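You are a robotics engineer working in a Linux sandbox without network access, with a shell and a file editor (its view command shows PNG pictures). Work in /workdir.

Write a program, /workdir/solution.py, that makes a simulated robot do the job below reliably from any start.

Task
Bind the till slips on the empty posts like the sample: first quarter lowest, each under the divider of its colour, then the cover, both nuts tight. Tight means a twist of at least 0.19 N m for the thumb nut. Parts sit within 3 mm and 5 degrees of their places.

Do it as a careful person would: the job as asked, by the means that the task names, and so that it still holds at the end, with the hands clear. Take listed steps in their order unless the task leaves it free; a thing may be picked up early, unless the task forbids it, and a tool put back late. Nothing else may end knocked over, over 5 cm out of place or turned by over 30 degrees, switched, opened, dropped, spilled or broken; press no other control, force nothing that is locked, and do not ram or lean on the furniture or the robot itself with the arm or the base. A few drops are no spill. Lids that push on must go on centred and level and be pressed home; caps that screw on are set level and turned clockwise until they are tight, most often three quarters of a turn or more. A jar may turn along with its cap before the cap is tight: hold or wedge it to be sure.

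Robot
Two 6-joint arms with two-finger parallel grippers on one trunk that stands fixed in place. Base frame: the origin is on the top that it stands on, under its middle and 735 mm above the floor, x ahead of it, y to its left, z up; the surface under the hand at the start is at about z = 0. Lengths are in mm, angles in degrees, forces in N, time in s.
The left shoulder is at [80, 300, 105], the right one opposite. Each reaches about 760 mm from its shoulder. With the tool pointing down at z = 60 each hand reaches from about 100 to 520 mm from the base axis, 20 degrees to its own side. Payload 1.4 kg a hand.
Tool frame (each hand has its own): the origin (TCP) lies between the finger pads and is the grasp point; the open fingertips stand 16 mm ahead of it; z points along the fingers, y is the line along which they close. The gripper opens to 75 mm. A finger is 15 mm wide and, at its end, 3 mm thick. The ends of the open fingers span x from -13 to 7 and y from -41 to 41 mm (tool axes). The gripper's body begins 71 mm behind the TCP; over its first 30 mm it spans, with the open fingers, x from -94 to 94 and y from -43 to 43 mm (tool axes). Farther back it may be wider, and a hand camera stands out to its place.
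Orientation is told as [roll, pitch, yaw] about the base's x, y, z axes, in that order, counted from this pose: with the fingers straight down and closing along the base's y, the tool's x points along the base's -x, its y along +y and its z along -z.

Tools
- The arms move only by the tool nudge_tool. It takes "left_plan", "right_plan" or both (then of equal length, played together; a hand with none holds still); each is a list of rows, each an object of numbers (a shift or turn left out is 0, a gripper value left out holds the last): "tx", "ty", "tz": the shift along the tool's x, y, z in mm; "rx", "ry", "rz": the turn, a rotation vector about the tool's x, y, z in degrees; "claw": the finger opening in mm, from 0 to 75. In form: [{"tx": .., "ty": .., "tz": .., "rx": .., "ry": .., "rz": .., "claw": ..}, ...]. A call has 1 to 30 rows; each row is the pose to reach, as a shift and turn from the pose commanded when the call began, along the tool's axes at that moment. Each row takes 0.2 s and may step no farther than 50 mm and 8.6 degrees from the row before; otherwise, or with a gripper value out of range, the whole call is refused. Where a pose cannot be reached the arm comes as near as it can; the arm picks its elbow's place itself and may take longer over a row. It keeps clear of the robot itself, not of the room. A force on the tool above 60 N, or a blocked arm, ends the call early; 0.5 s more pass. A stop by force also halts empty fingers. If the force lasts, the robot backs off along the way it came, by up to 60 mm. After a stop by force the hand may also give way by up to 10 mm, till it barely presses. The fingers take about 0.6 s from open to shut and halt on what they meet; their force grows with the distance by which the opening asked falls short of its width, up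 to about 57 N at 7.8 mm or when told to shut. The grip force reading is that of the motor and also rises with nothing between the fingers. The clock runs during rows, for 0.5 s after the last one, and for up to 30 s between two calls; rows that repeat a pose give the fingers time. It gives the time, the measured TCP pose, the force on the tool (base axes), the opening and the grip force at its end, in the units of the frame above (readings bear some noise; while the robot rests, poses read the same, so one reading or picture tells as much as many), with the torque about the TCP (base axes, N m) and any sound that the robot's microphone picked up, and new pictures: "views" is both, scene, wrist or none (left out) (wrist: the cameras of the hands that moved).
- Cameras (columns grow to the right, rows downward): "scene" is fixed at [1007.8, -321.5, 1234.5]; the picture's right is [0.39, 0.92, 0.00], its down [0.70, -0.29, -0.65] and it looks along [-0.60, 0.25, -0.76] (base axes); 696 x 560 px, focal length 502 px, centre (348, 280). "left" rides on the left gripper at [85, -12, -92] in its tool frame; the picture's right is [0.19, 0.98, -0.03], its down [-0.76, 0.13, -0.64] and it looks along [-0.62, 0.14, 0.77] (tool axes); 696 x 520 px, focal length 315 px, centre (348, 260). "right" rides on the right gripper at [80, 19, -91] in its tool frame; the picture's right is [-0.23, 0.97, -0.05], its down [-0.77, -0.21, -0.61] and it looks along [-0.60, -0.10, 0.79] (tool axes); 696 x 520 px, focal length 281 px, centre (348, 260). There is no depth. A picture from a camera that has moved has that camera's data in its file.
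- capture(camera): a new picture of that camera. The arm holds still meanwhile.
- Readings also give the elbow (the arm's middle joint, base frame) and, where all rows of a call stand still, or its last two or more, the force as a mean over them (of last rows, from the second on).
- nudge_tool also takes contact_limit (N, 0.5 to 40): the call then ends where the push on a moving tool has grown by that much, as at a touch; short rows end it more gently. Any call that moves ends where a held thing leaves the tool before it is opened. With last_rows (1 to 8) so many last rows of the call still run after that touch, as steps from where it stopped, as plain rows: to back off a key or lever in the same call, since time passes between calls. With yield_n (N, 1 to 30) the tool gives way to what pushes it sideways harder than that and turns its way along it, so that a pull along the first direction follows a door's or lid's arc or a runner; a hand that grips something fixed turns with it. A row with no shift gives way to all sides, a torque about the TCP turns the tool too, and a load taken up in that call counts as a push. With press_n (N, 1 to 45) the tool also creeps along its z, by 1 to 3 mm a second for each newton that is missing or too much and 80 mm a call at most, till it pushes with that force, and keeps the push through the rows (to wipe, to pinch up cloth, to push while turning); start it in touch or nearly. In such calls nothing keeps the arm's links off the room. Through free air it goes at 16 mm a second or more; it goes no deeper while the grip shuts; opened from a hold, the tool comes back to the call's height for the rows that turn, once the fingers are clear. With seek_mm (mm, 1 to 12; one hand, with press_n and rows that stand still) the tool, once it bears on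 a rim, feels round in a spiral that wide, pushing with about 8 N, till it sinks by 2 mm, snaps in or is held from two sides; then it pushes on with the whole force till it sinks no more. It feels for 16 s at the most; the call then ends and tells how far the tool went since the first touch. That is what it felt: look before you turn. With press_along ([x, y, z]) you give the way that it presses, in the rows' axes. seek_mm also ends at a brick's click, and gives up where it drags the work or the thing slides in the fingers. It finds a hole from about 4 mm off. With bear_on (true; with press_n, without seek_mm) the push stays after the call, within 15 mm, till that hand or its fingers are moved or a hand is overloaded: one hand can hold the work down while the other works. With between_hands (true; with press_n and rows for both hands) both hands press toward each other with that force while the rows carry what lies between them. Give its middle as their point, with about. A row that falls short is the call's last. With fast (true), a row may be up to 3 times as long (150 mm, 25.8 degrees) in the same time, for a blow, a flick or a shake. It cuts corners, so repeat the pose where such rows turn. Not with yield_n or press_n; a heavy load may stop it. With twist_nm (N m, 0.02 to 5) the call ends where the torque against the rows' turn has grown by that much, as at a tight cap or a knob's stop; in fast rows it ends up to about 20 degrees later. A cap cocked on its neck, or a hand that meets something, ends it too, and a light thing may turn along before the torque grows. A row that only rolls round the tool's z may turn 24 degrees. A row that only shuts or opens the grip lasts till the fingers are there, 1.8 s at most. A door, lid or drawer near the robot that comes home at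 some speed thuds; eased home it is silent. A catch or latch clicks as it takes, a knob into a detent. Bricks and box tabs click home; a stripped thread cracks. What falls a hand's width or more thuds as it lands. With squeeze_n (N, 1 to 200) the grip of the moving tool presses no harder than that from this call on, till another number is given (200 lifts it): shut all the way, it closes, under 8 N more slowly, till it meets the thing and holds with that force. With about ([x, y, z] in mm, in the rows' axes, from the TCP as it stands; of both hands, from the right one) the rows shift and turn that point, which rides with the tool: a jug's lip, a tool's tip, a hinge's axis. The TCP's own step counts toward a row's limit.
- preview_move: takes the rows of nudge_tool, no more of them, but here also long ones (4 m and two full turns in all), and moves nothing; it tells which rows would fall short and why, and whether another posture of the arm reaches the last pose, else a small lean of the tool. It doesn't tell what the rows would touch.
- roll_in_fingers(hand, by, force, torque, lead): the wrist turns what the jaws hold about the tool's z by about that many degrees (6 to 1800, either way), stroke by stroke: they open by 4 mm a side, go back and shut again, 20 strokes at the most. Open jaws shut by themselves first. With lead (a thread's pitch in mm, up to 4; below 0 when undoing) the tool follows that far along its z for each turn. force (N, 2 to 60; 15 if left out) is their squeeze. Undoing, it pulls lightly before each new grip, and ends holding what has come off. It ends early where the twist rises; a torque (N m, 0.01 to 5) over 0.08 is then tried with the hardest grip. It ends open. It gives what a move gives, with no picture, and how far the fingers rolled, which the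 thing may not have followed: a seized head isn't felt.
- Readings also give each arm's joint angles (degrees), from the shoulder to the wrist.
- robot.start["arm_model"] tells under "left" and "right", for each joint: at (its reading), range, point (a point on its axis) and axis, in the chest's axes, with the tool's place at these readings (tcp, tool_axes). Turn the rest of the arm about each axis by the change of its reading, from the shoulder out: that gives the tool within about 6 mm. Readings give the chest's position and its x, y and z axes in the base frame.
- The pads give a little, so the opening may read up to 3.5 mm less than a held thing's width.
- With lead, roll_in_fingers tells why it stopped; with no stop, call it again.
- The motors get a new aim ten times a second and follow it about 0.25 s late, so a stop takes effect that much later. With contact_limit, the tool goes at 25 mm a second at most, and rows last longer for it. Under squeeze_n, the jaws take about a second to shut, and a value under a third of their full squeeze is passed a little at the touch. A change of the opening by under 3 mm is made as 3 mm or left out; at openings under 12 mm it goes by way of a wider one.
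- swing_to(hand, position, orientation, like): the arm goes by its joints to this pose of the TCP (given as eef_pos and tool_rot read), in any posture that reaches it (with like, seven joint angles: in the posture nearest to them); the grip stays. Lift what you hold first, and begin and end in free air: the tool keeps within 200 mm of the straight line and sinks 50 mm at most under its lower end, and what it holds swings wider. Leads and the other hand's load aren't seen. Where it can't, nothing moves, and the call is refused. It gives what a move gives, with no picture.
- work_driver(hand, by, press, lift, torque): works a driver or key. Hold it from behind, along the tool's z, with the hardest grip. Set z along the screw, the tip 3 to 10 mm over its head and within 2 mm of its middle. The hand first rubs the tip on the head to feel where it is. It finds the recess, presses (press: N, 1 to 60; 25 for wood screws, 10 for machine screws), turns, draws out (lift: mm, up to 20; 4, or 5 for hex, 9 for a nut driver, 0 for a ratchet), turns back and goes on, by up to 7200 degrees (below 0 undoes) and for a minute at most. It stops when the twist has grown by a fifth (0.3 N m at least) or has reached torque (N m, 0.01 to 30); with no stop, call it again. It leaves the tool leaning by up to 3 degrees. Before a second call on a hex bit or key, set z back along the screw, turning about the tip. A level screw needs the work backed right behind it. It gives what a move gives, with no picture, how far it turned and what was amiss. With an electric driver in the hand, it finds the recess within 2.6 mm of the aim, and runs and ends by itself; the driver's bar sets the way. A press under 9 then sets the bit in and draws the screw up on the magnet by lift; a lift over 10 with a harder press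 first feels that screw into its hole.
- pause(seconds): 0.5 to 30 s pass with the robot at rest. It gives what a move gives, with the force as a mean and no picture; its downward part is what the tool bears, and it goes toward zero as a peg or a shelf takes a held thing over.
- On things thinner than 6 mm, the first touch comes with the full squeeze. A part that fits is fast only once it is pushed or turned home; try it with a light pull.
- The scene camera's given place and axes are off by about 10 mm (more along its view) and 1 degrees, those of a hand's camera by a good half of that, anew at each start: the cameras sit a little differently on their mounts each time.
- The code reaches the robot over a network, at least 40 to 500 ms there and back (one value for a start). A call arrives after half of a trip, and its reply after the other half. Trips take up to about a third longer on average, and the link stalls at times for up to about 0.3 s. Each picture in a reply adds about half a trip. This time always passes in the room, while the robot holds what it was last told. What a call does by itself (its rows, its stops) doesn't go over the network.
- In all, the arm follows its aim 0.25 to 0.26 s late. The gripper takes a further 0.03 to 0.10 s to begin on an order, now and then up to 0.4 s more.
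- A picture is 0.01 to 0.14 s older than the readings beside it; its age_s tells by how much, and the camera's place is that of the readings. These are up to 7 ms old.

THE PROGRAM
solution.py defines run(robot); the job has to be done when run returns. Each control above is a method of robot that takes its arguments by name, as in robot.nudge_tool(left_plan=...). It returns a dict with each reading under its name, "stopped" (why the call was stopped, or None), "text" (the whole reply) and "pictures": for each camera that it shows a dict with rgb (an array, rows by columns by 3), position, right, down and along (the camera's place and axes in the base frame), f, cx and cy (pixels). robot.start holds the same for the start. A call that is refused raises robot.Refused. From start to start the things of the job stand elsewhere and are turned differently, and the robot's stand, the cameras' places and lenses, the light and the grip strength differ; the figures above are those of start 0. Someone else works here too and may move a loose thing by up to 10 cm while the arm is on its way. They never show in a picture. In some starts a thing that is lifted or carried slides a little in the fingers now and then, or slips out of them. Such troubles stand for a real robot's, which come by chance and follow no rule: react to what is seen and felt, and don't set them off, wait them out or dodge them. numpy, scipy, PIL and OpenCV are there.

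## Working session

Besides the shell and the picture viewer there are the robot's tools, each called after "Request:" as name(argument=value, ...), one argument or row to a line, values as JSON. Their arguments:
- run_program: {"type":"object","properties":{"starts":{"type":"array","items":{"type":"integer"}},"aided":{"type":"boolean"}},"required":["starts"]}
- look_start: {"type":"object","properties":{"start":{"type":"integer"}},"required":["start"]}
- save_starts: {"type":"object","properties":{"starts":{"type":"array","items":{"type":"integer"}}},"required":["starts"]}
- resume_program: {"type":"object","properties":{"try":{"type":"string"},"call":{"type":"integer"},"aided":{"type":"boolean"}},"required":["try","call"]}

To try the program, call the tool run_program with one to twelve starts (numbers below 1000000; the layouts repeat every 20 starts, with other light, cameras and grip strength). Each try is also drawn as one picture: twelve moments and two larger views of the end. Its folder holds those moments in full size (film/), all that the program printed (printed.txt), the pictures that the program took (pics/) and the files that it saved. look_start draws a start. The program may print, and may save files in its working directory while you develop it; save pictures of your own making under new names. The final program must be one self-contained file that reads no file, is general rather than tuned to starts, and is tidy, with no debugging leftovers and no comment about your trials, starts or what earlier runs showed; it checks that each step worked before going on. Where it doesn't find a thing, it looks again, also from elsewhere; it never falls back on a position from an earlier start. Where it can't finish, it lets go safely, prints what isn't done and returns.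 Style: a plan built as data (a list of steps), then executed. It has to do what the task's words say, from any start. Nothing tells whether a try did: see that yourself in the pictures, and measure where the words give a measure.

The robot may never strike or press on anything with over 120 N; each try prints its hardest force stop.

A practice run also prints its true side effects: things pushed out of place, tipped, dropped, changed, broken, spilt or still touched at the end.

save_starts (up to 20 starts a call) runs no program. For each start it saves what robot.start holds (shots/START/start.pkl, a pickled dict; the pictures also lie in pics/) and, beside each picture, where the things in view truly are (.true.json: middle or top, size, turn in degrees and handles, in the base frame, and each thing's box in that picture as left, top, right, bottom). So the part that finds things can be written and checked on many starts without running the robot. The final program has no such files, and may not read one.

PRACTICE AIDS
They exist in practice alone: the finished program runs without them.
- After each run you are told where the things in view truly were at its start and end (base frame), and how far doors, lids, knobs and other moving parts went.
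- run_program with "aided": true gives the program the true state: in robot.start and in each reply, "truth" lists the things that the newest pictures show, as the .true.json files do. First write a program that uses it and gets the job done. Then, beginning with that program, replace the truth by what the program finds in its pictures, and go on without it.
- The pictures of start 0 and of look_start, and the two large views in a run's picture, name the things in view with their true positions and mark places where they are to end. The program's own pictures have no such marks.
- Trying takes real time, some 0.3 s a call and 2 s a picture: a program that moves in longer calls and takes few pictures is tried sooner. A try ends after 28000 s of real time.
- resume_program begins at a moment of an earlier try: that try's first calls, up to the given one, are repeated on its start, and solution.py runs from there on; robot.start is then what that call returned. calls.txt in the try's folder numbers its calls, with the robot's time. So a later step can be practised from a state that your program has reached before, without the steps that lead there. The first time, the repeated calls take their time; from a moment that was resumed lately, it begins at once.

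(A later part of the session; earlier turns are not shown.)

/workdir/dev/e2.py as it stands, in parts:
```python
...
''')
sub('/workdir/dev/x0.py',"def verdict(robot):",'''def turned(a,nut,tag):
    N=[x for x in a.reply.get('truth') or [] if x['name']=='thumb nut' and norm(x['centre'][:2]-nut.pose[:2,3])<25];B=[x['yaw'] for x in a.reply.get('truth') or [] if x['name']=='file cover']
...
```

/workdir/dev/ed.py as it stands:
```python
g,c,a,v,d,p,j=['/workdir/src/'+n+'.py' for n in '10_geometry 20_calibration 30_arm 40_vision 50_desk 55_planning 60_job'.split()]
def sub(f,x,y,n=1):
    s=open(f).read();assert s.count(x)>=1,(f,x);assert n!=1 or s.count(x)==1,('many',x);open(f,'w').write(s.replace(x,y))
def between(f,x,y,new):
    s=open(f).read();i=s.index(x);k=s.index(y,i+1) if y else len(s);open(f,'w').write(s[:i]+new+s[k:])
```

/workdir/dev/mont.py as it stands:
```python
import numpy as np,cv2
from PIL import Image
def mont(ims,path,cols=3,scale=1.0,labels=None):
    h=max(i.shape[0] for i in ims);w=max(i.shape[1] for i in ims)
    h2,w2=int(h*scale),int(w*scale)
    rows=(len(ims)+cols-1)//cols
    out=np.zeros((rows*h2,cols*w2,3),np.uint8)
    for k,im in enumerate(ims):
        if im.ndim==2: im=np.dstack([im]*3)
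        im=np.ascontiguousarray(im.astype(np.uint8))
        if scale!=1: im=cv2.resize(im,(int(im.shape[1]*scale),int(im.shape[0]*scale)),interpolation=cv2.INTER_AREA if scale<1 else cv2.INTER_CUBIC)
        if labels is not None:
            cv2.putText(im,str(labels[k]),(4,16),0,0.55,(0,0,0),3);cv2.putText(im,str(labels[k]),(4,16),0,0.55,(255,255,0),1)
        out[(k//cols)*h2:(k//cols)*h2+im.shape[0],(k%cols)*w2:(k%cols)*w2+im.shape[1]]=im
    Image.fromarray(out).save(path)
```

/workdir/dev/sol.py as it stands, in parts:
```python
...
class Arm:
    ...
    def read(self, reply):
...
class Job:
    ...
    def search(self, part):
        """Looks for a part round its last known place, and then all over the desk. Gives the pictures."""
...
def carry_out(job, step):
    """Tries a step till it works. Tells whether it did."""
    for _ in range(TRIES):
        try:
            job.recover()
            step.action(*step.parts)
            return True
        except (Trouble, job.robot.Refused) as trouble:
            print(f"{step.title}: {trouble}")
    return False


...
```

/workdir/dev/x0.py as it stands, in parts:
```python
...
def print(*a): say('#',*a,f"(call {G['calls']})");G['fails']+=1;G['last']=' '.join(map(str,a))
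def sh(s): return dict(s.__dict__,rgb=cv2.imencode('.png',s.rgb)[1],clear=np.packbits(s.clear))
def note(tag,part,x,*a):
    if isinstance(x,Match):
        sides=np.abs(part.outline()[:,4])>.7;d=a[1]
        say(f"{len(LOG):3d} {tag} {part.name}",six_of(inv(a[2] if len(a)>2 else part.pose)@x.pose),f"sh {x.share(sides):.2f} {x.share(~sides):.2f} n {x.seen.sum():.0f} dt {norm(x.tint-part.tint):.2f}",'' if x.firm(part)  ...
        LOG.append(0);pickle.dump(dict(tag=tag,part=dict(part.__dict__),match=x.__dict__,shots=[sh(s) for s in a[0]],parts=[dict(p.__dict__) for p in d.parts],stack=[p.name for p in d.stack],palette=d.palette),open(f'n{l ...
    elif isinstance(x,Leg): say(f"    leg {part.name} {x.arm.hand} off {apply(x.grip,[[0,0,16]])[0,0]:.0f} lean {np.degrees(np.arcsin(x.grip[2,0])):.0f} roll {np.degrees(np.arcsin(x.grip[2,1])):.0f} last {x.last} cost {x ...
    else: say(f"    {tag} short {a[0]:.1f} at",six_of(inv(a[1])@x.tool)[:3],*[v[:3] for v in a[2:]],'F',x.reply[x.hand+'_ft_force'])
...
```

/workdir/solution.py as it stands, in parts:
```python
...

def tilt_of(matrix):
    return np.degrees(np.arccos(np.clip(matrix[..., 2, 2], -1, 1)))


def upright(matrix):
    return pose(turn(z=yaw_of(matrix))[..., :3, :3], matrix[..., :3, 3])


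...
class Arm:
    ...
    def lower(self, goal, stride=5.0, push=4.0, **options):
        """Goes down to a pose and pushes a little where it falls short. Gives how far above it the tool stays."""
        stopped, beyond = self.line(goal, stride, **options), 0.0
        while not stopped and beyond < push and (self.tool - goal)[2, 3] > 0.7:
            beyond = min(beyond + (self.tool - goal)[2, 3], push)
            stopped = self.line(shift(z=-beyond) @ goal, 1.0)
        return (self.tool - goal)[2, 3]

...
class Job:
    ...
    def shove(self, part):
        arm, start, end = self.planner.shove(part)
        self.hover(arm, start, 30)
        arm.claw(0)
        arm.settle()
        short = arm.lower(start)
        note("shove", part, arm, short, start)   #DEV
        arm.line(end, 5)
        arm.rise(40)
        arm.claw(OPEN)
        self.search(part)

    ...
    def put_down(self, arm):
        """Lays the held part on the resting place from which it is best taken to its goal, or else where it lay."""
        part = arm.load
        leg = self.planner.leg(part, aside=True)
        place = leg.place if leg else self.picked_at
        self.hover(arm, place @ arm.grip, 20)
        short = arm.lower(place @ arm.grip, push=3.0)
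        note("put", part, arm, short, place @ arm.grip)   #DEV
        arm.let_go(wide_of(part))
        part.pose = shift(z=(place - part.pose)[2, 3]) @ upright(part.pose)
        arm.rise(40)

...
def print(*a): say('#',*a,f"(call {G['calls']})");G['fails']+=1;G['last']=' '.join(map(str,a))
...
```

```bash
cd /workdir && grep -B16 -A14 "did not close" runs/030_start114/log.txt | cut -c1-190; grep -A60 "did not close" runs/030_start114/log.txt | grep stroke | tail -3 | cut -c1-150
```

```text
    stroke 0.05 lag -0.8 hand 80.8 nut [53.0] file [150.0] F [0.8, -1.0, 13.8] False call 488
    stroke -0.05 lag -0.7 hand 80.6 nut [-82.0] file [150.0] F [-8.8, 4.8, 10.1] False call 494
    stroke 0.06 lag -0.6 hand 80.5 nut [142.0] file [150.0] F [-3.4, 2.2, 11.1] False call 500
    stroke 0.04 lag -0.9 hand 80.9 nut [7.0] file [150.0] F [-1.5, 1.5, 13.3] False call 506
    stroke 0.05 lag -0.7 hand 80.8 nut [-129.0] file [150.0] F [-4.2, 2.3, 11.8] False call 512
    stroke 0.05 lag -0.7 hand 80.5 nut [96.0] file [150.0] F [-1.2, 2.1, 13.2] False call 518
    stroke 0.08 lag -0.8 hand 81.0 nut [-40.0] file [150.0] F [-6.3, 2.3, 10.3] False call 524
    stroke 0.08 lag -0.9 hand 80.8 nut [-175.0] file [150.0] F [-3.8, 2.3, 12.0] False call 530
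    stroke 0.08 lag -0.2 hand 80.4 nut [49.0] file [150.0] F [-9.2, 4.3, 10.5] False call 536
    stroke 0.04 lag -0.7 hand 80.7 nut [-86.0] file [150.0] F [-3.5, 2.9, 11.5] False call 542
    stroke 0.0 lag -0.9 hand 80.8 nut [138.0] file [150.0] F [0.7, 0.1, 14.0] False call 548
    stroke 0.06 lag -0.7 hand 80.7 nut [3.0] file [150.0] F [-4.9, 2.7, 11.8] False call 554
    stroke 0.06 lag -1.4 hand 81.3 nut [-132.0] file [150.0] F [-2.8, 1.4, 12.2] False call 560
    stroke 0.09 lag -0.9 hand 80.7 nut [93.0] file [150.0] F [1.4, -0.8, 14.3] False call 566
    stroke 0.08 lag -1.4 hand 81.5 nut [-48.0] file [150.0] F [-2.6, 2.2, 11.6] False call 572
    stroke 0.12 lag -1.4 hand 81.5 nut [-176.0] file [150.0] F [3.7, -2.3, 15.2] False call 578
# run the first nut down: the fingers did not close on the first nut (call 582)
 91 found cover [ 0.3 -0.2 -0.5 -2.7 -0.4  0.1] sh 0.65 0.91 n 188 dt 0.02 
 92 confirm cover [-1.6 -1.0  0.5 -0.0 -0.0  0.0] sh 0.70 0.92 n 59 dt 0.03 
 93 gap first nut [ 0.4 -0.3 -1.2  0.0 -0.0  0.0] sh 1.00 1.00 n 28 dt 0.11 
    settle [-0.5 -0.8 -3.7  0.4 -0.1 -0.1] False
    settle [ 0.9  0.4  1.1 -0.0  0.2  0.0] False
    stroke -0.11 lag 0.0 hand -167.9 nut [163.0] file [150.0] F [1.4, -1.8, 0.9] True call 607
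    settle [ 0.9  0.4  1.1 -0.2  0.2 -0.4] True
    settle [ 0.7  0.4  1.0 -0.0  0.1  0.0] False
 94 confirm cover [ 0.0 -0.6  0.1 -0.0 -0.0  0.0] sh 0.70 0.92 n 59 dt 0.01 
 95 gap first nut [ 0.4 -0.3 -1.0  0.0 -0.0  0.0] sh 1.00 1.00 n 28 dt 0.14 
## tighten the first nut call 614
    settle [ 0.5  0.5  0.0 -0.1  0.1 -0.1] False
    wring 0.15 lag -0.2 hand -149.2 nut [158.0] file [150.0] F [0.8, -1.2, 28.4] False call 620
    wring 0.14 lag -0.5 hand -154.9 nut [152.0] file [150.0] F [-1.3, -0.5, 27.3] False call 621
    stroke -0.11 lag 0.0 hand -167.9 nut [163.0] file [150.0] F [1.4, -1.8, 0.9] True call 607
```

```bash
cd /workdir && grep -l -i crack runs/0[23]*/log.txt; cat > dev/build.sh <<'E'
#!/bin/bash
cd /workdir; cat src/*.py > dev/sol.py
if [ "$1" = final ]; then python3 - <<'P'
import glob
parts=['\n'.join(l for l in open(f).read().split('\n') if '#DEV' not in l).strip('\n') for f in sorted(glob.glob('/workdir/src/*.py'))]
open('/workdir/solution.py','w').write('\n\n\n'.join(parts)+'\n')
P
elif [ -n "$1" ]; then cat dev/sol.py "$@" > solution.py; fi
E
cd dev; python3 - <<'E'
from ed import *
sub(j,'except (Trouble, job.robot.Refused) as trouble:','except (Trouble, job.robot.Refused, ValueError, cv2.error) as trouble:')
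E
cd ..; dev/build.sh final; python3 - <<'E'
import ast,re,collections,builtins
s=open('/workdir/solution.py').read();t=ast.parse(s)
cnt=collections.Counter([n.id for n in ast.walk(t) if isinstance(n,ast.Name) and isinstance(n.ctx,ast.Load)]+[n.attr for n in ast.walk(t) if isinstance(n,ast.Attribute) and isinstance(n.ctx,ast.Load)])
defs={n.name for n in ast.walk(t) if isinstance(n,(ast.FunctionDef,ast.ClassDef))}|{n.id for n in ast.walk(t) if isinstance(n,ast.Name) and isinstance(n.ctx,ast.Store)}|{n.attr for n in ast.walk(t) if isinstance(n,ast.Attribute) and isinstance(n.ctx,ast.Store)}|{(a.asname or a.name) for n in ast.walk(t) if isinstance(n,(ast.Import,ast.ImportFrom)) for a in n.names}
args={n.arg for n in ast.walk(t) if isinstance(n,ast.arg)}
print('unused',[x for x in defs|args if not cnt[x]])
print('undefined',{n.id for n in ast.walk(t) if isinstance(n,ast.Name)}-defs-args-set(dir(builtins)))
for f in ast.walk(t):
    if isinstance(f,ast.FunctionDef):
        L={n.id for n in ast.walk(f) if isinstance(n,ast.Name) and isinstance(n.ctx,ast.Load)}
        u=({n.id for n in ast.walk(f) if isinstance(n,ast.Name) and isinstance(n.ctx,ast.Store)}|{a.arg for a in f.args.args})-L-{'_'}
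        if u: print(f.name,u)
print(len(s.split('\n')),max(map(len,s.split('\n'))),[l for l in s.split('\n') if re.search(r'open\(|truth|pickle|DEV|(#|""").*\b(trial|start \d|earlier|tried)',l)])
E
python3 -c "import sys;sys.path.insert(0,'/workdir');import solution"; rm -rf __pycache__
```

```text
unused ['_', 'run', '__init__', 'tilt_of']
undefined {'trouble'}
shove {'short'}
put_down {'short'}
1642 132 []
```

```bash
cd /workdir/dev && python3 - <<'E'
from ed import *
between(g,'def tilt_of','def upright','')
sub(j,'''        short = arm.lower(start)
        note("shove", part, arm, short, start)''','''        arm.lower(start)
        note("shove", part, arm, (arm.tool - start)[2, 3], start)''')
sub(j,'''        short = arm.lower(place @ arm.grip, push=3.0)
        note("put", part, arm, short, place''','''        arm.lower(place @ arm.grip, push=3.0)
        note("put", part, arm, (part.pose - place)[2, 3], place''')
sub('/workdir/dev/x0.py','def sh(s)','def tilt_of(m): return np.degrees(np.arccos(np.clip(m[...,2,2],-1,1)))\ndef sh(s)')
E
cd ..; dev/build.sh final; python3 -B -c "import solution"; cp solution.py dev/final_v1.py; grep -c -E "note\(|say\(|remark\(|turned\(" solution.py
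```

```text
0
```

Request:
run_program(
  starts=[5201,7342,9163,3484,6605,8726,4847,2968],
)

```text
start 5201: the program ran to its end; ended at 1478 s after 613 calls; force stops 0; side effects: none; picture: runs/031_start5201/film.png
truly, at the start (base frame, mm): file back middle [342.0, 279.0, 27.0], turned 115.0 degrees; yellow slip bundle middle [521.0, 387.0, -1.0], turned -55.0 degrees; yellow divider middle [352.0, 6.0, 4.0], turned 15.0 degrees; green slip bundle middle [472.0, 649.0, -1.0], turned 4.0 degrees; green divider middle [520.0, -50.0, 6.0], turned 26.0 degrees; blue slip bundle middle [460.0, 537.0, -1.0], turned 29.0 degrees; blue divider middle [268.0, 86.0, 3.0], turned -28.0 degrees; pink slip bundle middle [465.0, 143.0, -1.0], turned 156.0 degrees; pink divider middle [278.0, -72.0, 3.0], turned 135.0 degrees; file cover middle [524.0, 27.0, 5.0], turned 167.0 degrees; thumb nut middle [502.0, 263.0, 1.0], turned -111.0 degrees; thumb nut middle [558.0, 248.0, 1.0], turned 17.0 degrees; black desk pad middle [405.0, 263.0, -7.0], turned 96.0 degrees; finished slip file middle [326.0, 513.0, 29.0], turned 93.0 degrees; wooden rest middle [346.0, 8.0, -1.0], turned 96.0 degrees; wooden rest middle [531.0, -19.0, -1.0], turned -75.0 degrees
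truly, at the end (base frame, mm): file back middle [343.0, 285.0, 27.0], turned 108.0 degrees; yellow slip bundle middle [344.0, 284.0, 4.0], turned 107.0 degrees; green slip bundle middle [343.0, 284.0, 16.0], turned 108.0 degrees; blue slip bundle middle [344.0, 284.0, 27.0], turned 108.0 degrees; pink slip bundle middle [344.0, 284.0, 38.0], turned 108.0 degrees; pink divider middle [342.0, 290.0, 44.0], turned 108.0 degrees; file cover middle [344.0, 284.0, 47.0], turned 108.0 degrees; thumb nut middle [315.0, 316.0, 54.0], turned -67.0 degrees; thumb nut middle [338.0, 243.0, 55.0], turned -175.0 degrees; sample sign middle [251.0, 511.0, 42.0], turned 96.0 degrees; finished slip file middle [326.0, 513.0, 29.0], turned 93.0 degrees; black desk pad middle [405.0, 263.0, -7.0], turned 96.0 degrees
done: the slips are bound and both nuts are tight

start 7342: the program ran to its end; ended at 1131 s after 548 calls; force stops 0; side effects: none; picture: runs/031_start7342/film.png
truly, at the start (base frame, mm): file back middle [367.0, 216.0, 33.0], turned 177.0 degrees; yellow slip bundle middle [439.0, 496.0, 3.0], turned -156.0 degrees; yellow divider middle [290.0, -39.0, 9.0], turned -164.0 degrees; green slip bundle middle [444.0, 618.0, 3.0], turned -107.0 degrees; green divider middle [530.0, 50.0, 11.0], turned -78.0 degrees; blue slip bundle middle [487.0, 73.0, 3.0], turned 174.0 degrees; blue divider middle [295.0, 85.0, 6.0], turned -111.0 degrees; pink slip bundle middle [453.0, 402.0, 3.0], turned 11.0 degrees; pink divider middle [327.0, -134.0, 9.0], turned 13.0 degrees; file cover middle [488.0, -35.0, 10.0], turned -177.0 degrees; thumb nut middle [384.0, 295.0, 5.0], turned -138.0 degrees; thumb nut middle [557.0, 252.0, 2.0], turned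 29.0 degrees; black desk pad middle [379.0, 217.0, -3.0], turned 95.0 degrees; finished slip file middle [300.0, 474.0, 35.0], turned 92.0 degrees; sample sign middle [224.0, 472.0, 49.0], turned 95.0 degrees; wooden rest middle [493.0, -72.0, 3.0], turned 95.0 degrees
truly, at the end (base frame, mm): file back middle [362.0, 216.0, 33.0], turned 176.0 degrees; yellow slip bundle middle [362.0, 216.0, 10.0], turned 176.0 degrees; yellow divider middle [355.0, 217.0, 16.0], turned 176.0 degrees; green slip bundle middle [362.0, 216.0, 22.0], turned 176.0 degrees; green divider middle [355.0, 217.0, 28.0], turned 176.0 degrees; blue slip bundle middle [362.0, 216.0, 34.0], turned 176.0 degrees; blue divider middle [355.0, 217.0, 40.0], turned 176.0 degrees; pink slip bundle middle [362.0, 216.0, 46.0], turned 176.0 degrees; pink divider middle [355.0, 216.0, 53.0], turned 176.0 degrees; file cover middle [362.0, 216.0, 56.0], turned 176.0 degrees; thumb nut middle [402.0, 195.0, 64.0], turned -70.0 degrees; thumb nut middle [320.0, 200.0, 64.0], turned -6.0 degrees; sample sign middle [223.0, 473.0, 49.0], turned 95.0 degrees; finished slip file middle [300.0, 475.0, 35.0], turned 92.0 degrees; black desk pad middle [379.0, 217.0, -3.0], turned 95.0 degrees
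done: the slips are bound and both nuts are tight

start 9163: the program ran to its end; ended at 1289 s after 575 calls; force stops 0; side effects: none; picture: runs/031_start9163/film.png
truly, at the start (base frame, mm): file back middle [335.0, 195.0, 27.0], turned 90.0 degrees; yellow slip bundle middle [455.0, 343.0, 0.0], turned 131.0 degrees; yellow divider middle [292.0, -35.0, 8.0], turned 99.0 degrees; green slip bundle middle [369.0, 625.0, -1.0], turned 30.0 degrees; green divider middle [512.0, -151.0, -2.0], turned -60.0 degrees; blue slip bundle middle [471.0, 101.0, 0.0], turned -176.0 degrees; blue divider middle [234.0, 81.0, 3.0], turned 47.0 degrees; pink slip bundle middle [537.0, 522.0, 0.0], turned -70.0 degrees; pink divider middle [333.0, -118.0, 7.0], turned -162.0 degrees; file cover middle [492.0, -12.0, 6.0], turned -159.0 degrees; thumb nut middle [392.0, 246.0, 2.0], turned 61.0 degrees; thumb nut middle [425.0, 170.0, 2.0], turned -82.0 degrees; black desk pad middle [392.0, 218.0, -6.0], turned 94.0 degrees; finished slip file middle [320.0, 468.0, 29.0], turned 91.0 degrees; sample sign middle [248.0, 468.0, 51.0], turned 94.0 degrees; wooden rest middle [496.0, -63.0, 0.0], turned 94.0 degrees
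truly, at the end (base frame, mm): file back middle [339.0, 194.0, 27.0], turned 94.0 degrees; yellow slip bundle middle [340.0, 194.0, 6.0], turned 94.0 degrees; yellow divider middle [338.0, 201.0, 11.0], turned 94.0 degrees; green slip bundle middle [339.0, 194.0, 17.0], turned 94.0 degrees; green divider middle [339.0, 200.0, 22.0], turned 95.0 degrees; blue slip bundle middle [339.0, 195.0, 28.0], turned 94.0 degrees; blue divider middle [339.0, 201.0, 34.0], turned 94.0 degrees; pink slip bundle middle [340.0, 195.0, 39.0], turned 94.0 degrees; pink divider middle [339.0, 201.0, 45.0], turned 94.0 degrees; file cover middle [339.0, 194.0, 47.0], turned 94.0 degrees; thumb nut middle [320.0, 231.0, 55.0], turned -177.0 degrees; thumb nut middle [325.0, 156.0, 55.0], turned 63.0 degrees; sample sign middle [248.0, 468.0, 51.0], turned 94.0 degrees; finished slip file middle [320.0, 468.0, 29.0], turned 91.0 degrees; black desk pad middle [392.0, 218.0, -6.0], turned 94.0 degrees
done: the slips are bound and both nuts are tight

start 3484: the program ran to its end; ended at 1238 s after 564 calls; force stops 0; side effects: none; picture: runs/031_start3484/film.png
truly, at the start (base frame, mm): file back middle [370.0, 239.0, 32.0], turned 158.0 degrees; yellow slip bundle middle [540.0, 71.0, 1.0], turned -163.0 degrees; yellow divider middle [242.0, -47.0, 7.0], turned 30.0 degrees; green slip bundle middle [515.0, 590.0, 1.0], turned -87.0 degrees; green divider middle [566.0, -1.0, 10.0], turned 90.0 degrees; blue slip bundle middle [492.0, 361.0, 1.0], turned 172.0 degrees; blue divider middle [246.0, 73.0, 7.0], turned -23.0 degrees; pink slip bundle middle [486.0, 462.0, 1.0], turned 8.0 degrees; pink divider middle [309.0, -116.0, 8.0], turned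 -173.0 degrees; file cover middle [479.0, -32.0, 8.0], turned -166.0 degrees; thumb nut middle [544.0, 176.0, 3.0], turned -172.0 degrees; thumb nut middle [483.0, 143.0, 3.0], turned -36.0 degrees; black desk pad middle [400.0, 214.0, -5.0], turned 88.0 degrees; finished slip file middle [355.0, 467.0, 34.0], turned 85.0 degrees; sample sign middle [284.0, 474.0, 46.0], turned 88.0 degrees; wooden rest middle [473.0, -72.0, 1.0], turned 88.0 degrees
truly, at the end (base frame, mm): file back middle [371.0, 237.0, 32.0], turned 159.0 degrees; yellow slip bundle middle [372.0, 238.0, 8.0], turned 159.0 degrees; yellow divider middle [366.0, 240.0, 14.0], turned 158.0 degrees; green slip bundle middle [372.0, 237.0, 20.0], turned 158.0 degrees; green divider middle [366.0, 240.0, 27.0], turned 158.0 degrees; blue slip bundle middle [372.0, 237.0, 33.0], turned 158.0 degrees; blue divider middle [366.0, 240.0, 39.0], turned 158.0 degrees; pink slip bundle middle [372.0, 237.0, 46.0], turned 158.0 degrees; pink divider middle [366.0, 240.0, 52.0], turned 158.0 degrees; file cover middle [372.0, 237.0, 55.0], turned 159.0 degrees; thumb nut middle [325.0, 235.0, 63.0], turned -27.0 degrees; thumb nut middle [404.0, 204.0, 63.0], turned -130.0 degrees; sample sign middle [284.0, 474.0, 46.0], turned 88.0 degrees; finished slip file middle [355.0, 467.0, 34.0], turned 85.0 degrees; black desk pad middle [400.0, 214.0, -5.0], turned 88.0 degrees
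bind the green bundle: the green bundle is not between the fingers
bind the green bundle: the green bundle is not seen in the hand
done: the slips are bound and both nuts are tight

start 6605: the program ran to its end; ended at 1452 s after 674 calls; force stops 0; side effects: none; picture: runs/031_start6605/film.png
truly, at the start (base frame, mm): file back middle [428.0, 254.0, 38.0], turned -100.0 degrees; yellow slip bundle middle [544.0, 290.0, 8.0], turned 98.0 degrees; yellow divider middle [258.0, 136.0, 5.0], turned 6.0 degrees; green slip bundle middle [490.0, 632.0, 7.0], turned -87.0 degrees; green divider middle [473.0, -93.0, 16.0], turned -37.0 degrees; blue slip bundle middle [507.0, 443.0, 8.0], turned -175.0 degrees; blue divider middle [294.0, 251.0, 5.0], turned -143.0 degrees; pink slip bundle middle [478.0, 50.0, 8.0], turned -180.0 degrees; pink divider middle [220.0, -59.0, 10.0], turned -173.0 degrees; file cover middle [514.0, -89.0, 13.0], turned 0.0 degrees; thumb nut middle [395.0, 121.0, 10.0], turned -87.0 degrees; thumb nut middle [496.0, 160.0, 10.0], turned -26.0 degrees; black desk pad middle [408.0, 207.0, 2.0], turned 86.0 degrees; finished slip file middle [373.0, 475.0, 40.0], turned 83.0 degrees; sample sign middle [301.0, 485.0, 55.0], turned 86.0 degrees; wooden rest middle [473.0, -110.0, 8.0], turned 85.0 degrees
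truly, at the end (base frame, mm): file back middle [426.0, 255.0, 38.0], turned -101.0 degrees; yellow slip bundle middle [426.0, 254.0, 14.0], turned -101.0 degrees; yellow divider middle [425.0, 248.0, 20.0], turned -101.0 degrees; green slip bundle middle [425.0, 254.0, 26.0], turned -101.0 degrees; green divider middle [424.0, 249.0, 32.0], turned -101.0 degrees; blue slip bundle middle [426.0, 256.0, 38.0], turned -101.0 degrees; blue divider middle [424.0, 249.0, 45.0], turned -101.0 degrees; pink slip bundle middle [425.0, 256.0, 51.0], turned -101.0 degrees; pink divider middle [424.0, 249.0, 57.0], turned -101.0 degrees; file cover middle [425.0, 255.0, 60.0], turned -101.0 degrees; thumb nut middle [452.0, 292.0, 68.0], turned 31.0 degrees; thumb nut middle [436.0, 211.0, 68.0], turned -24.0 degrees; sample sign middle [301.0, 485.0, 55.0], turned 86.0 degrees; finished slip file middle [373.0, 475.0, 40.0], turned 83.0 degrees; black desk pad middle [408.0, 207.0, 2.0], turned 86.0 degrees
done: the slips are bound and both nuts are tight

start 8726: the program ran to its end; ended at 1443 s after 670 calls; force stops 0; side effects: none; picture: runs/031_start8726/film.png
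truly, at the start (base frame, mm): file back middle [327.0, 216.0, 30.0], turned -16.0 degrees; yellow slip bundle middle [434.0, 28.0, -1.0], turned 178.0 degrees; yellow divider middle [229.0, -130.0, 6.0], turned -161.0 degrees; green slip bundle middle [458.0, 590.0, -2.0], turned -119.0 degrees; green divider middle [388.0, 81.0, 4.0], turned 104.0 degrees; blue slip bundle middle [427.0, 418.0, -1.0], turned -177.0 degrees; blue divider middle [254.0, 81.0, 2.0], turned -38.0 degrees; pink slip bundle middle [430.0, 328.0, -1.0], turned 10.0 degrees; pink divider middle [236.0, -32.0, 6.0], turned -8.0 degrees; file cover middle [436.0, -52.0, 5.0], turned 179.0 degrees; thumb nut middle [485.0, 131.0, 2.0], turned -24.0 degrees; thumb nut middle [500.0, 210.0, 2.0], turned 62.0 degrees; black desk pad middle [346.0, 184.0, -7.0], turned 91.0 degrees; finished slip file middle [286.0, 433.0, 32.0], turned 88.0 degrees; wooden rest middle [437.0, -97.0, -1.0], turned 91.0 degrees; sample sign middle [210.0, 437.0, 44.0], turned 91.0 degrees
truly, at the end (base frame, mm): file back middle [326.0, 219.0, 30.0], turned -20.0 degrees; yellow slip bundle middle [326.0, 219.0, 5.0], turned -20.0 degrees; yellow divider middle [332.0, 218.0, 12.0], turned -20.0 degrees; green slip bundle middle [326.0, 220.0, 18.0], turned -20.0 degrees; green divider middle [332.0, 217.0, 24.0], turned -20.0 degrees; blue slip bundle middle [326.0, 220.0, 31.0], turned -20.0 degrees; blue divider middle [332.0, 216.0, 37.0], turned -20.0 degrees; pink slip bundle middle [326.0, 220.0, 43.0], turned -20.0 degrees; pink divider middle [332.0, 216.0, 50.0], turned -20.0 degrees; file cover middle [326.0, 219.0, 53.0], turned -20.0 degrees; thumb nut middle [293.0, 252.0, 61.0], turned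 100.0 degrees; thumb nut middle [373.0, 222.0, 61.0], turned 6.0 degrees; sample sign middle [211.0, 438.0, 44.0], turned 91.0 degrees; finished slip file middle [287.0, 434.0, 32.0], turned 88.0 degrees; black desk pad middle [346.0, 185.0, -7.0], turned 91.0 degrees; wooden rest middle [265.0, -58.0, -1.0], turned 91.0 degrees
done: the slips are bound and both nuts are tight

start 4847: the program ran to its end; ended at 1481 s after 670 calls; force stops 0; side effects: none; picture: runs/031_start4847/film.png
truly, at the start (base frame, mm): file back middle [355.0, 189.0, 33.0], turned -132.0 degrees; yellow slip bundle middle [456.0, 483.0, 5.0], turned 178.0 degrees; yellow divider middle [242.0, -100.0, 9.0], turned -13.0 degrees; green slip bundle middle [500.0, 413.0, 5.0], turned 180.0 degrees; green divider middle [489.0, -22.0, 14.0], turned -97.0 degrees; blue slip bundle middle [448.0, 27.0, 5.0], turned 145.0 degrees; blue divider middle [183.0, 50.0, 7.0], turned 164.0 degrees; pink slip bundle middle [486.0, 207.0, 5.0], turned 99.0 degrees; pink divider middle [253.0, -165.0, 10.0], turned -6.0 degrees; file cover middle [472.0, -109.0, 11.0], turned -83.0 degrees; thumb nut middle [565.0, 197.0, 3.0], turned -74.0 degrees; thumb nut middle [572.0, 334.0, 3.0], turned -159.0 degrees; finished slip file middle [329.0, 427.0, 35.0], turned 84.0 degrees; black desk pad middle [368.0, 168.0, -2.0], turned 87.0 degrees; sample sign middle [256.0, 436.0, 53.0], turned 87.0 degrees; wooden rest middle [429.0, -117.0, 5.0], turned 5.0 degrees
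truly, at the end (base frame, mm): file back middle [361.0, 196.0, 33.0], turned -132.0 degrees; yellow slip bundle middle [361.0, 197.0, 10.0], turned -132.0 degrees; yellow divider middle [357.0, 192.0, 16.0], turned -133.0 degrees; green slip bundle middle [361.0, 197.0, 21.0], turned -133.0 degrees; green divider middle [357.0, 192.0, 27.0], turned -133.0 degrees; blue slip bundle middle [361.0, 197.0, 33.0], turned -133.0 degrees; blue divider middle [357.0, 192.0, 39.0], turned -132.0 degrees; pink slip bundle middle [362.0, 197.0, 45.0], turned -132.0 degrees; pink divider middle [358.0, 192.0, 50.0], turned -132.0 degrees; file cover middle [362.0, 197.0, 53.0], turned -132.0 degrees; thumb nut middle [348.0, 156.0, 61.0], turned 46.0 degrees; thumb nut middle [400.0, 213.0, 61.0], turned 69.0 degrees; sample sign middle [256.0, 437.0, 53.0], turned 87.0 degrees; finished slip file middle [329.0, 428.0, 35.0], turned 84.0 degrees; black desk pad middle [368.0, 169.0, -2.0], turned 87.0 degrees; wooden rest middle [272.0, -67.0, 5.0], turned 91.0 degrees
done: the slips are bound and both nuts are tight

start 2968: the program ran to its end; ended at 1564 s after 655 calls; force stops 0; side effects: none; picture: runs/031_start2968/film.png
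truly, at the start (base frame, mm): file back middle [401.0, 175.0, 26.0], turned -179.0 degrees; yellow slip bundle middle [521.0, 400.0, -2.0], turned -8.0 degrees; yellow divider middle [291.0, -37.0, 2.0], turned -36.0 degrees; green slip bundle middle [576.0, 564.0, -2.0], turned 82.0 degrees; green divider middle [485.0, -103.0, 7.0], turned -43.0 degrees; blue slip bundle middle [498.0, 48.0, -2.0], turned -5.0 degrees; blue divider middle [306.0, 55.0, 3.0], turned 134.0 degrees; pink slip bundle middle [574.0, 250.0, -2.0], turned 97.0 degrees; pink divider middle [234.0, -129.0, 2.0], turned -80.0 degrees; file cover middle [483.0, -70.0, 4.0], turned 20.0 degrees; thumb nut middle [580.0, -45.0, -4.0], turned 73.0 degrees; thumb nut middle [415.0, 334.0, 0.0], turned -40.0 degrees; black desk pad middle [420.0, 183.0, -8.0], turned 85.0 degrees; finished slip file middle [390.0, 447.0, 28.0], turned 82.0 degrees; sample sign middle [319.0, 458.0, 44.0], turned 85.0 degrees; wooden rest middle [480.0, -107.0, -2.0], turned -88.0 degrees
truly, at the end (base frame, mm): file back middle [406.0, 176.0, 26.0], turned 179.0 degrees; yellow slip bundle middle [406.0, 176.0, 4.0], turned 179.0 degrees; yellow divider middle [400.0, 176.0, 10.0], turned 179.0 degrees; green slip bundle middle [407.0, 176.0, 15.0], turned 179.0 degrees; green divider middle [400.0, 177.0, 21.0], turned 179.0 degrees; blue slip bundle middle [407.0, 177.0, 27.0], turned 179.0 degrees; blue divider middle [400.0, 176.0, 32.0], turned 179.0 degrees; pink slip bundle middle [407.0, 176.0, 38.0], turned 179.0 degrees; pink divider middle [401.0, 176.0, 44.0], turned 179.0 degrees; file cover middle [407.0, 177.0, 46.0], turned 179.0 degrees; thumb nut middle [368.0, 159.0, 54.0], turned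 127.0 degrees; thumb nut middle [444.0, 158.0, 54.0], turned -47.0 degrees; sample sign middle [319.0, 458.0, 44.0], turned 85.0 degrees; finished slip file middle [390.0, 447.0, 28.0], turned 82.0 degrees; black desk pad middle [420.0, 184.0, -8.0], turned 85.0 degrees
done: the slips are bound and both nuts are tight
```

```bash
cd /workdir; ls runs/031_start5201/film | tail -4; python3 - <<'E'
import sys,glob,cv2
sys.path.insert(0,'dev')
from mont import mont
P=sorted(glob.glob('runs/031_start5201/pics/*t.png'));print([p[-12:-4] for p in P[-14:]])
Q=sorted(glob.glob('runs/031_start3484/pics/*t.png'));print([p.split('/')[-1][:5] for p in Q[22:70]])
sel=[P[-1],P[-7],P[-9],P[-14],P[-16],P[-18]]
mont([cv2.imread(p)[...,::-1].copy() for p in sel],'v/a.png',3,.6,[p[-12:] for p in sel])
E
```

```text
08_897s.png
09_1054s.png
10_1303s.png
11_1478s.png
['379_left', '464_left', '484_left', '498_left', '501_left', '509_left', '511_left', '513_left', '523_left', '526_left', '615_left', '635_left', '656_left', '671_left']
['069_l', '077_l', '088_l', '099_l', '101_l', '103_l', '114_l', '117_l', '126_l', '129_l', '131_l', '142_l', '145_l', '158_l', '160_l', '162_l', '164_l', '169_l', '179_l', '188_l', '195_l', '198_l', '200_l', '210_l', '213_l', '220_l', '223_l', '225_l', '235_l', '239_l', '247_l', '249_l', '252_l', '261_l', '264_l', '272_l', '282_l', '290_l', '294_l', '296_l', '304_l', '307_l', '314_l', '324_l', '335_l', '338_l', '340_l', '350_l']
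```

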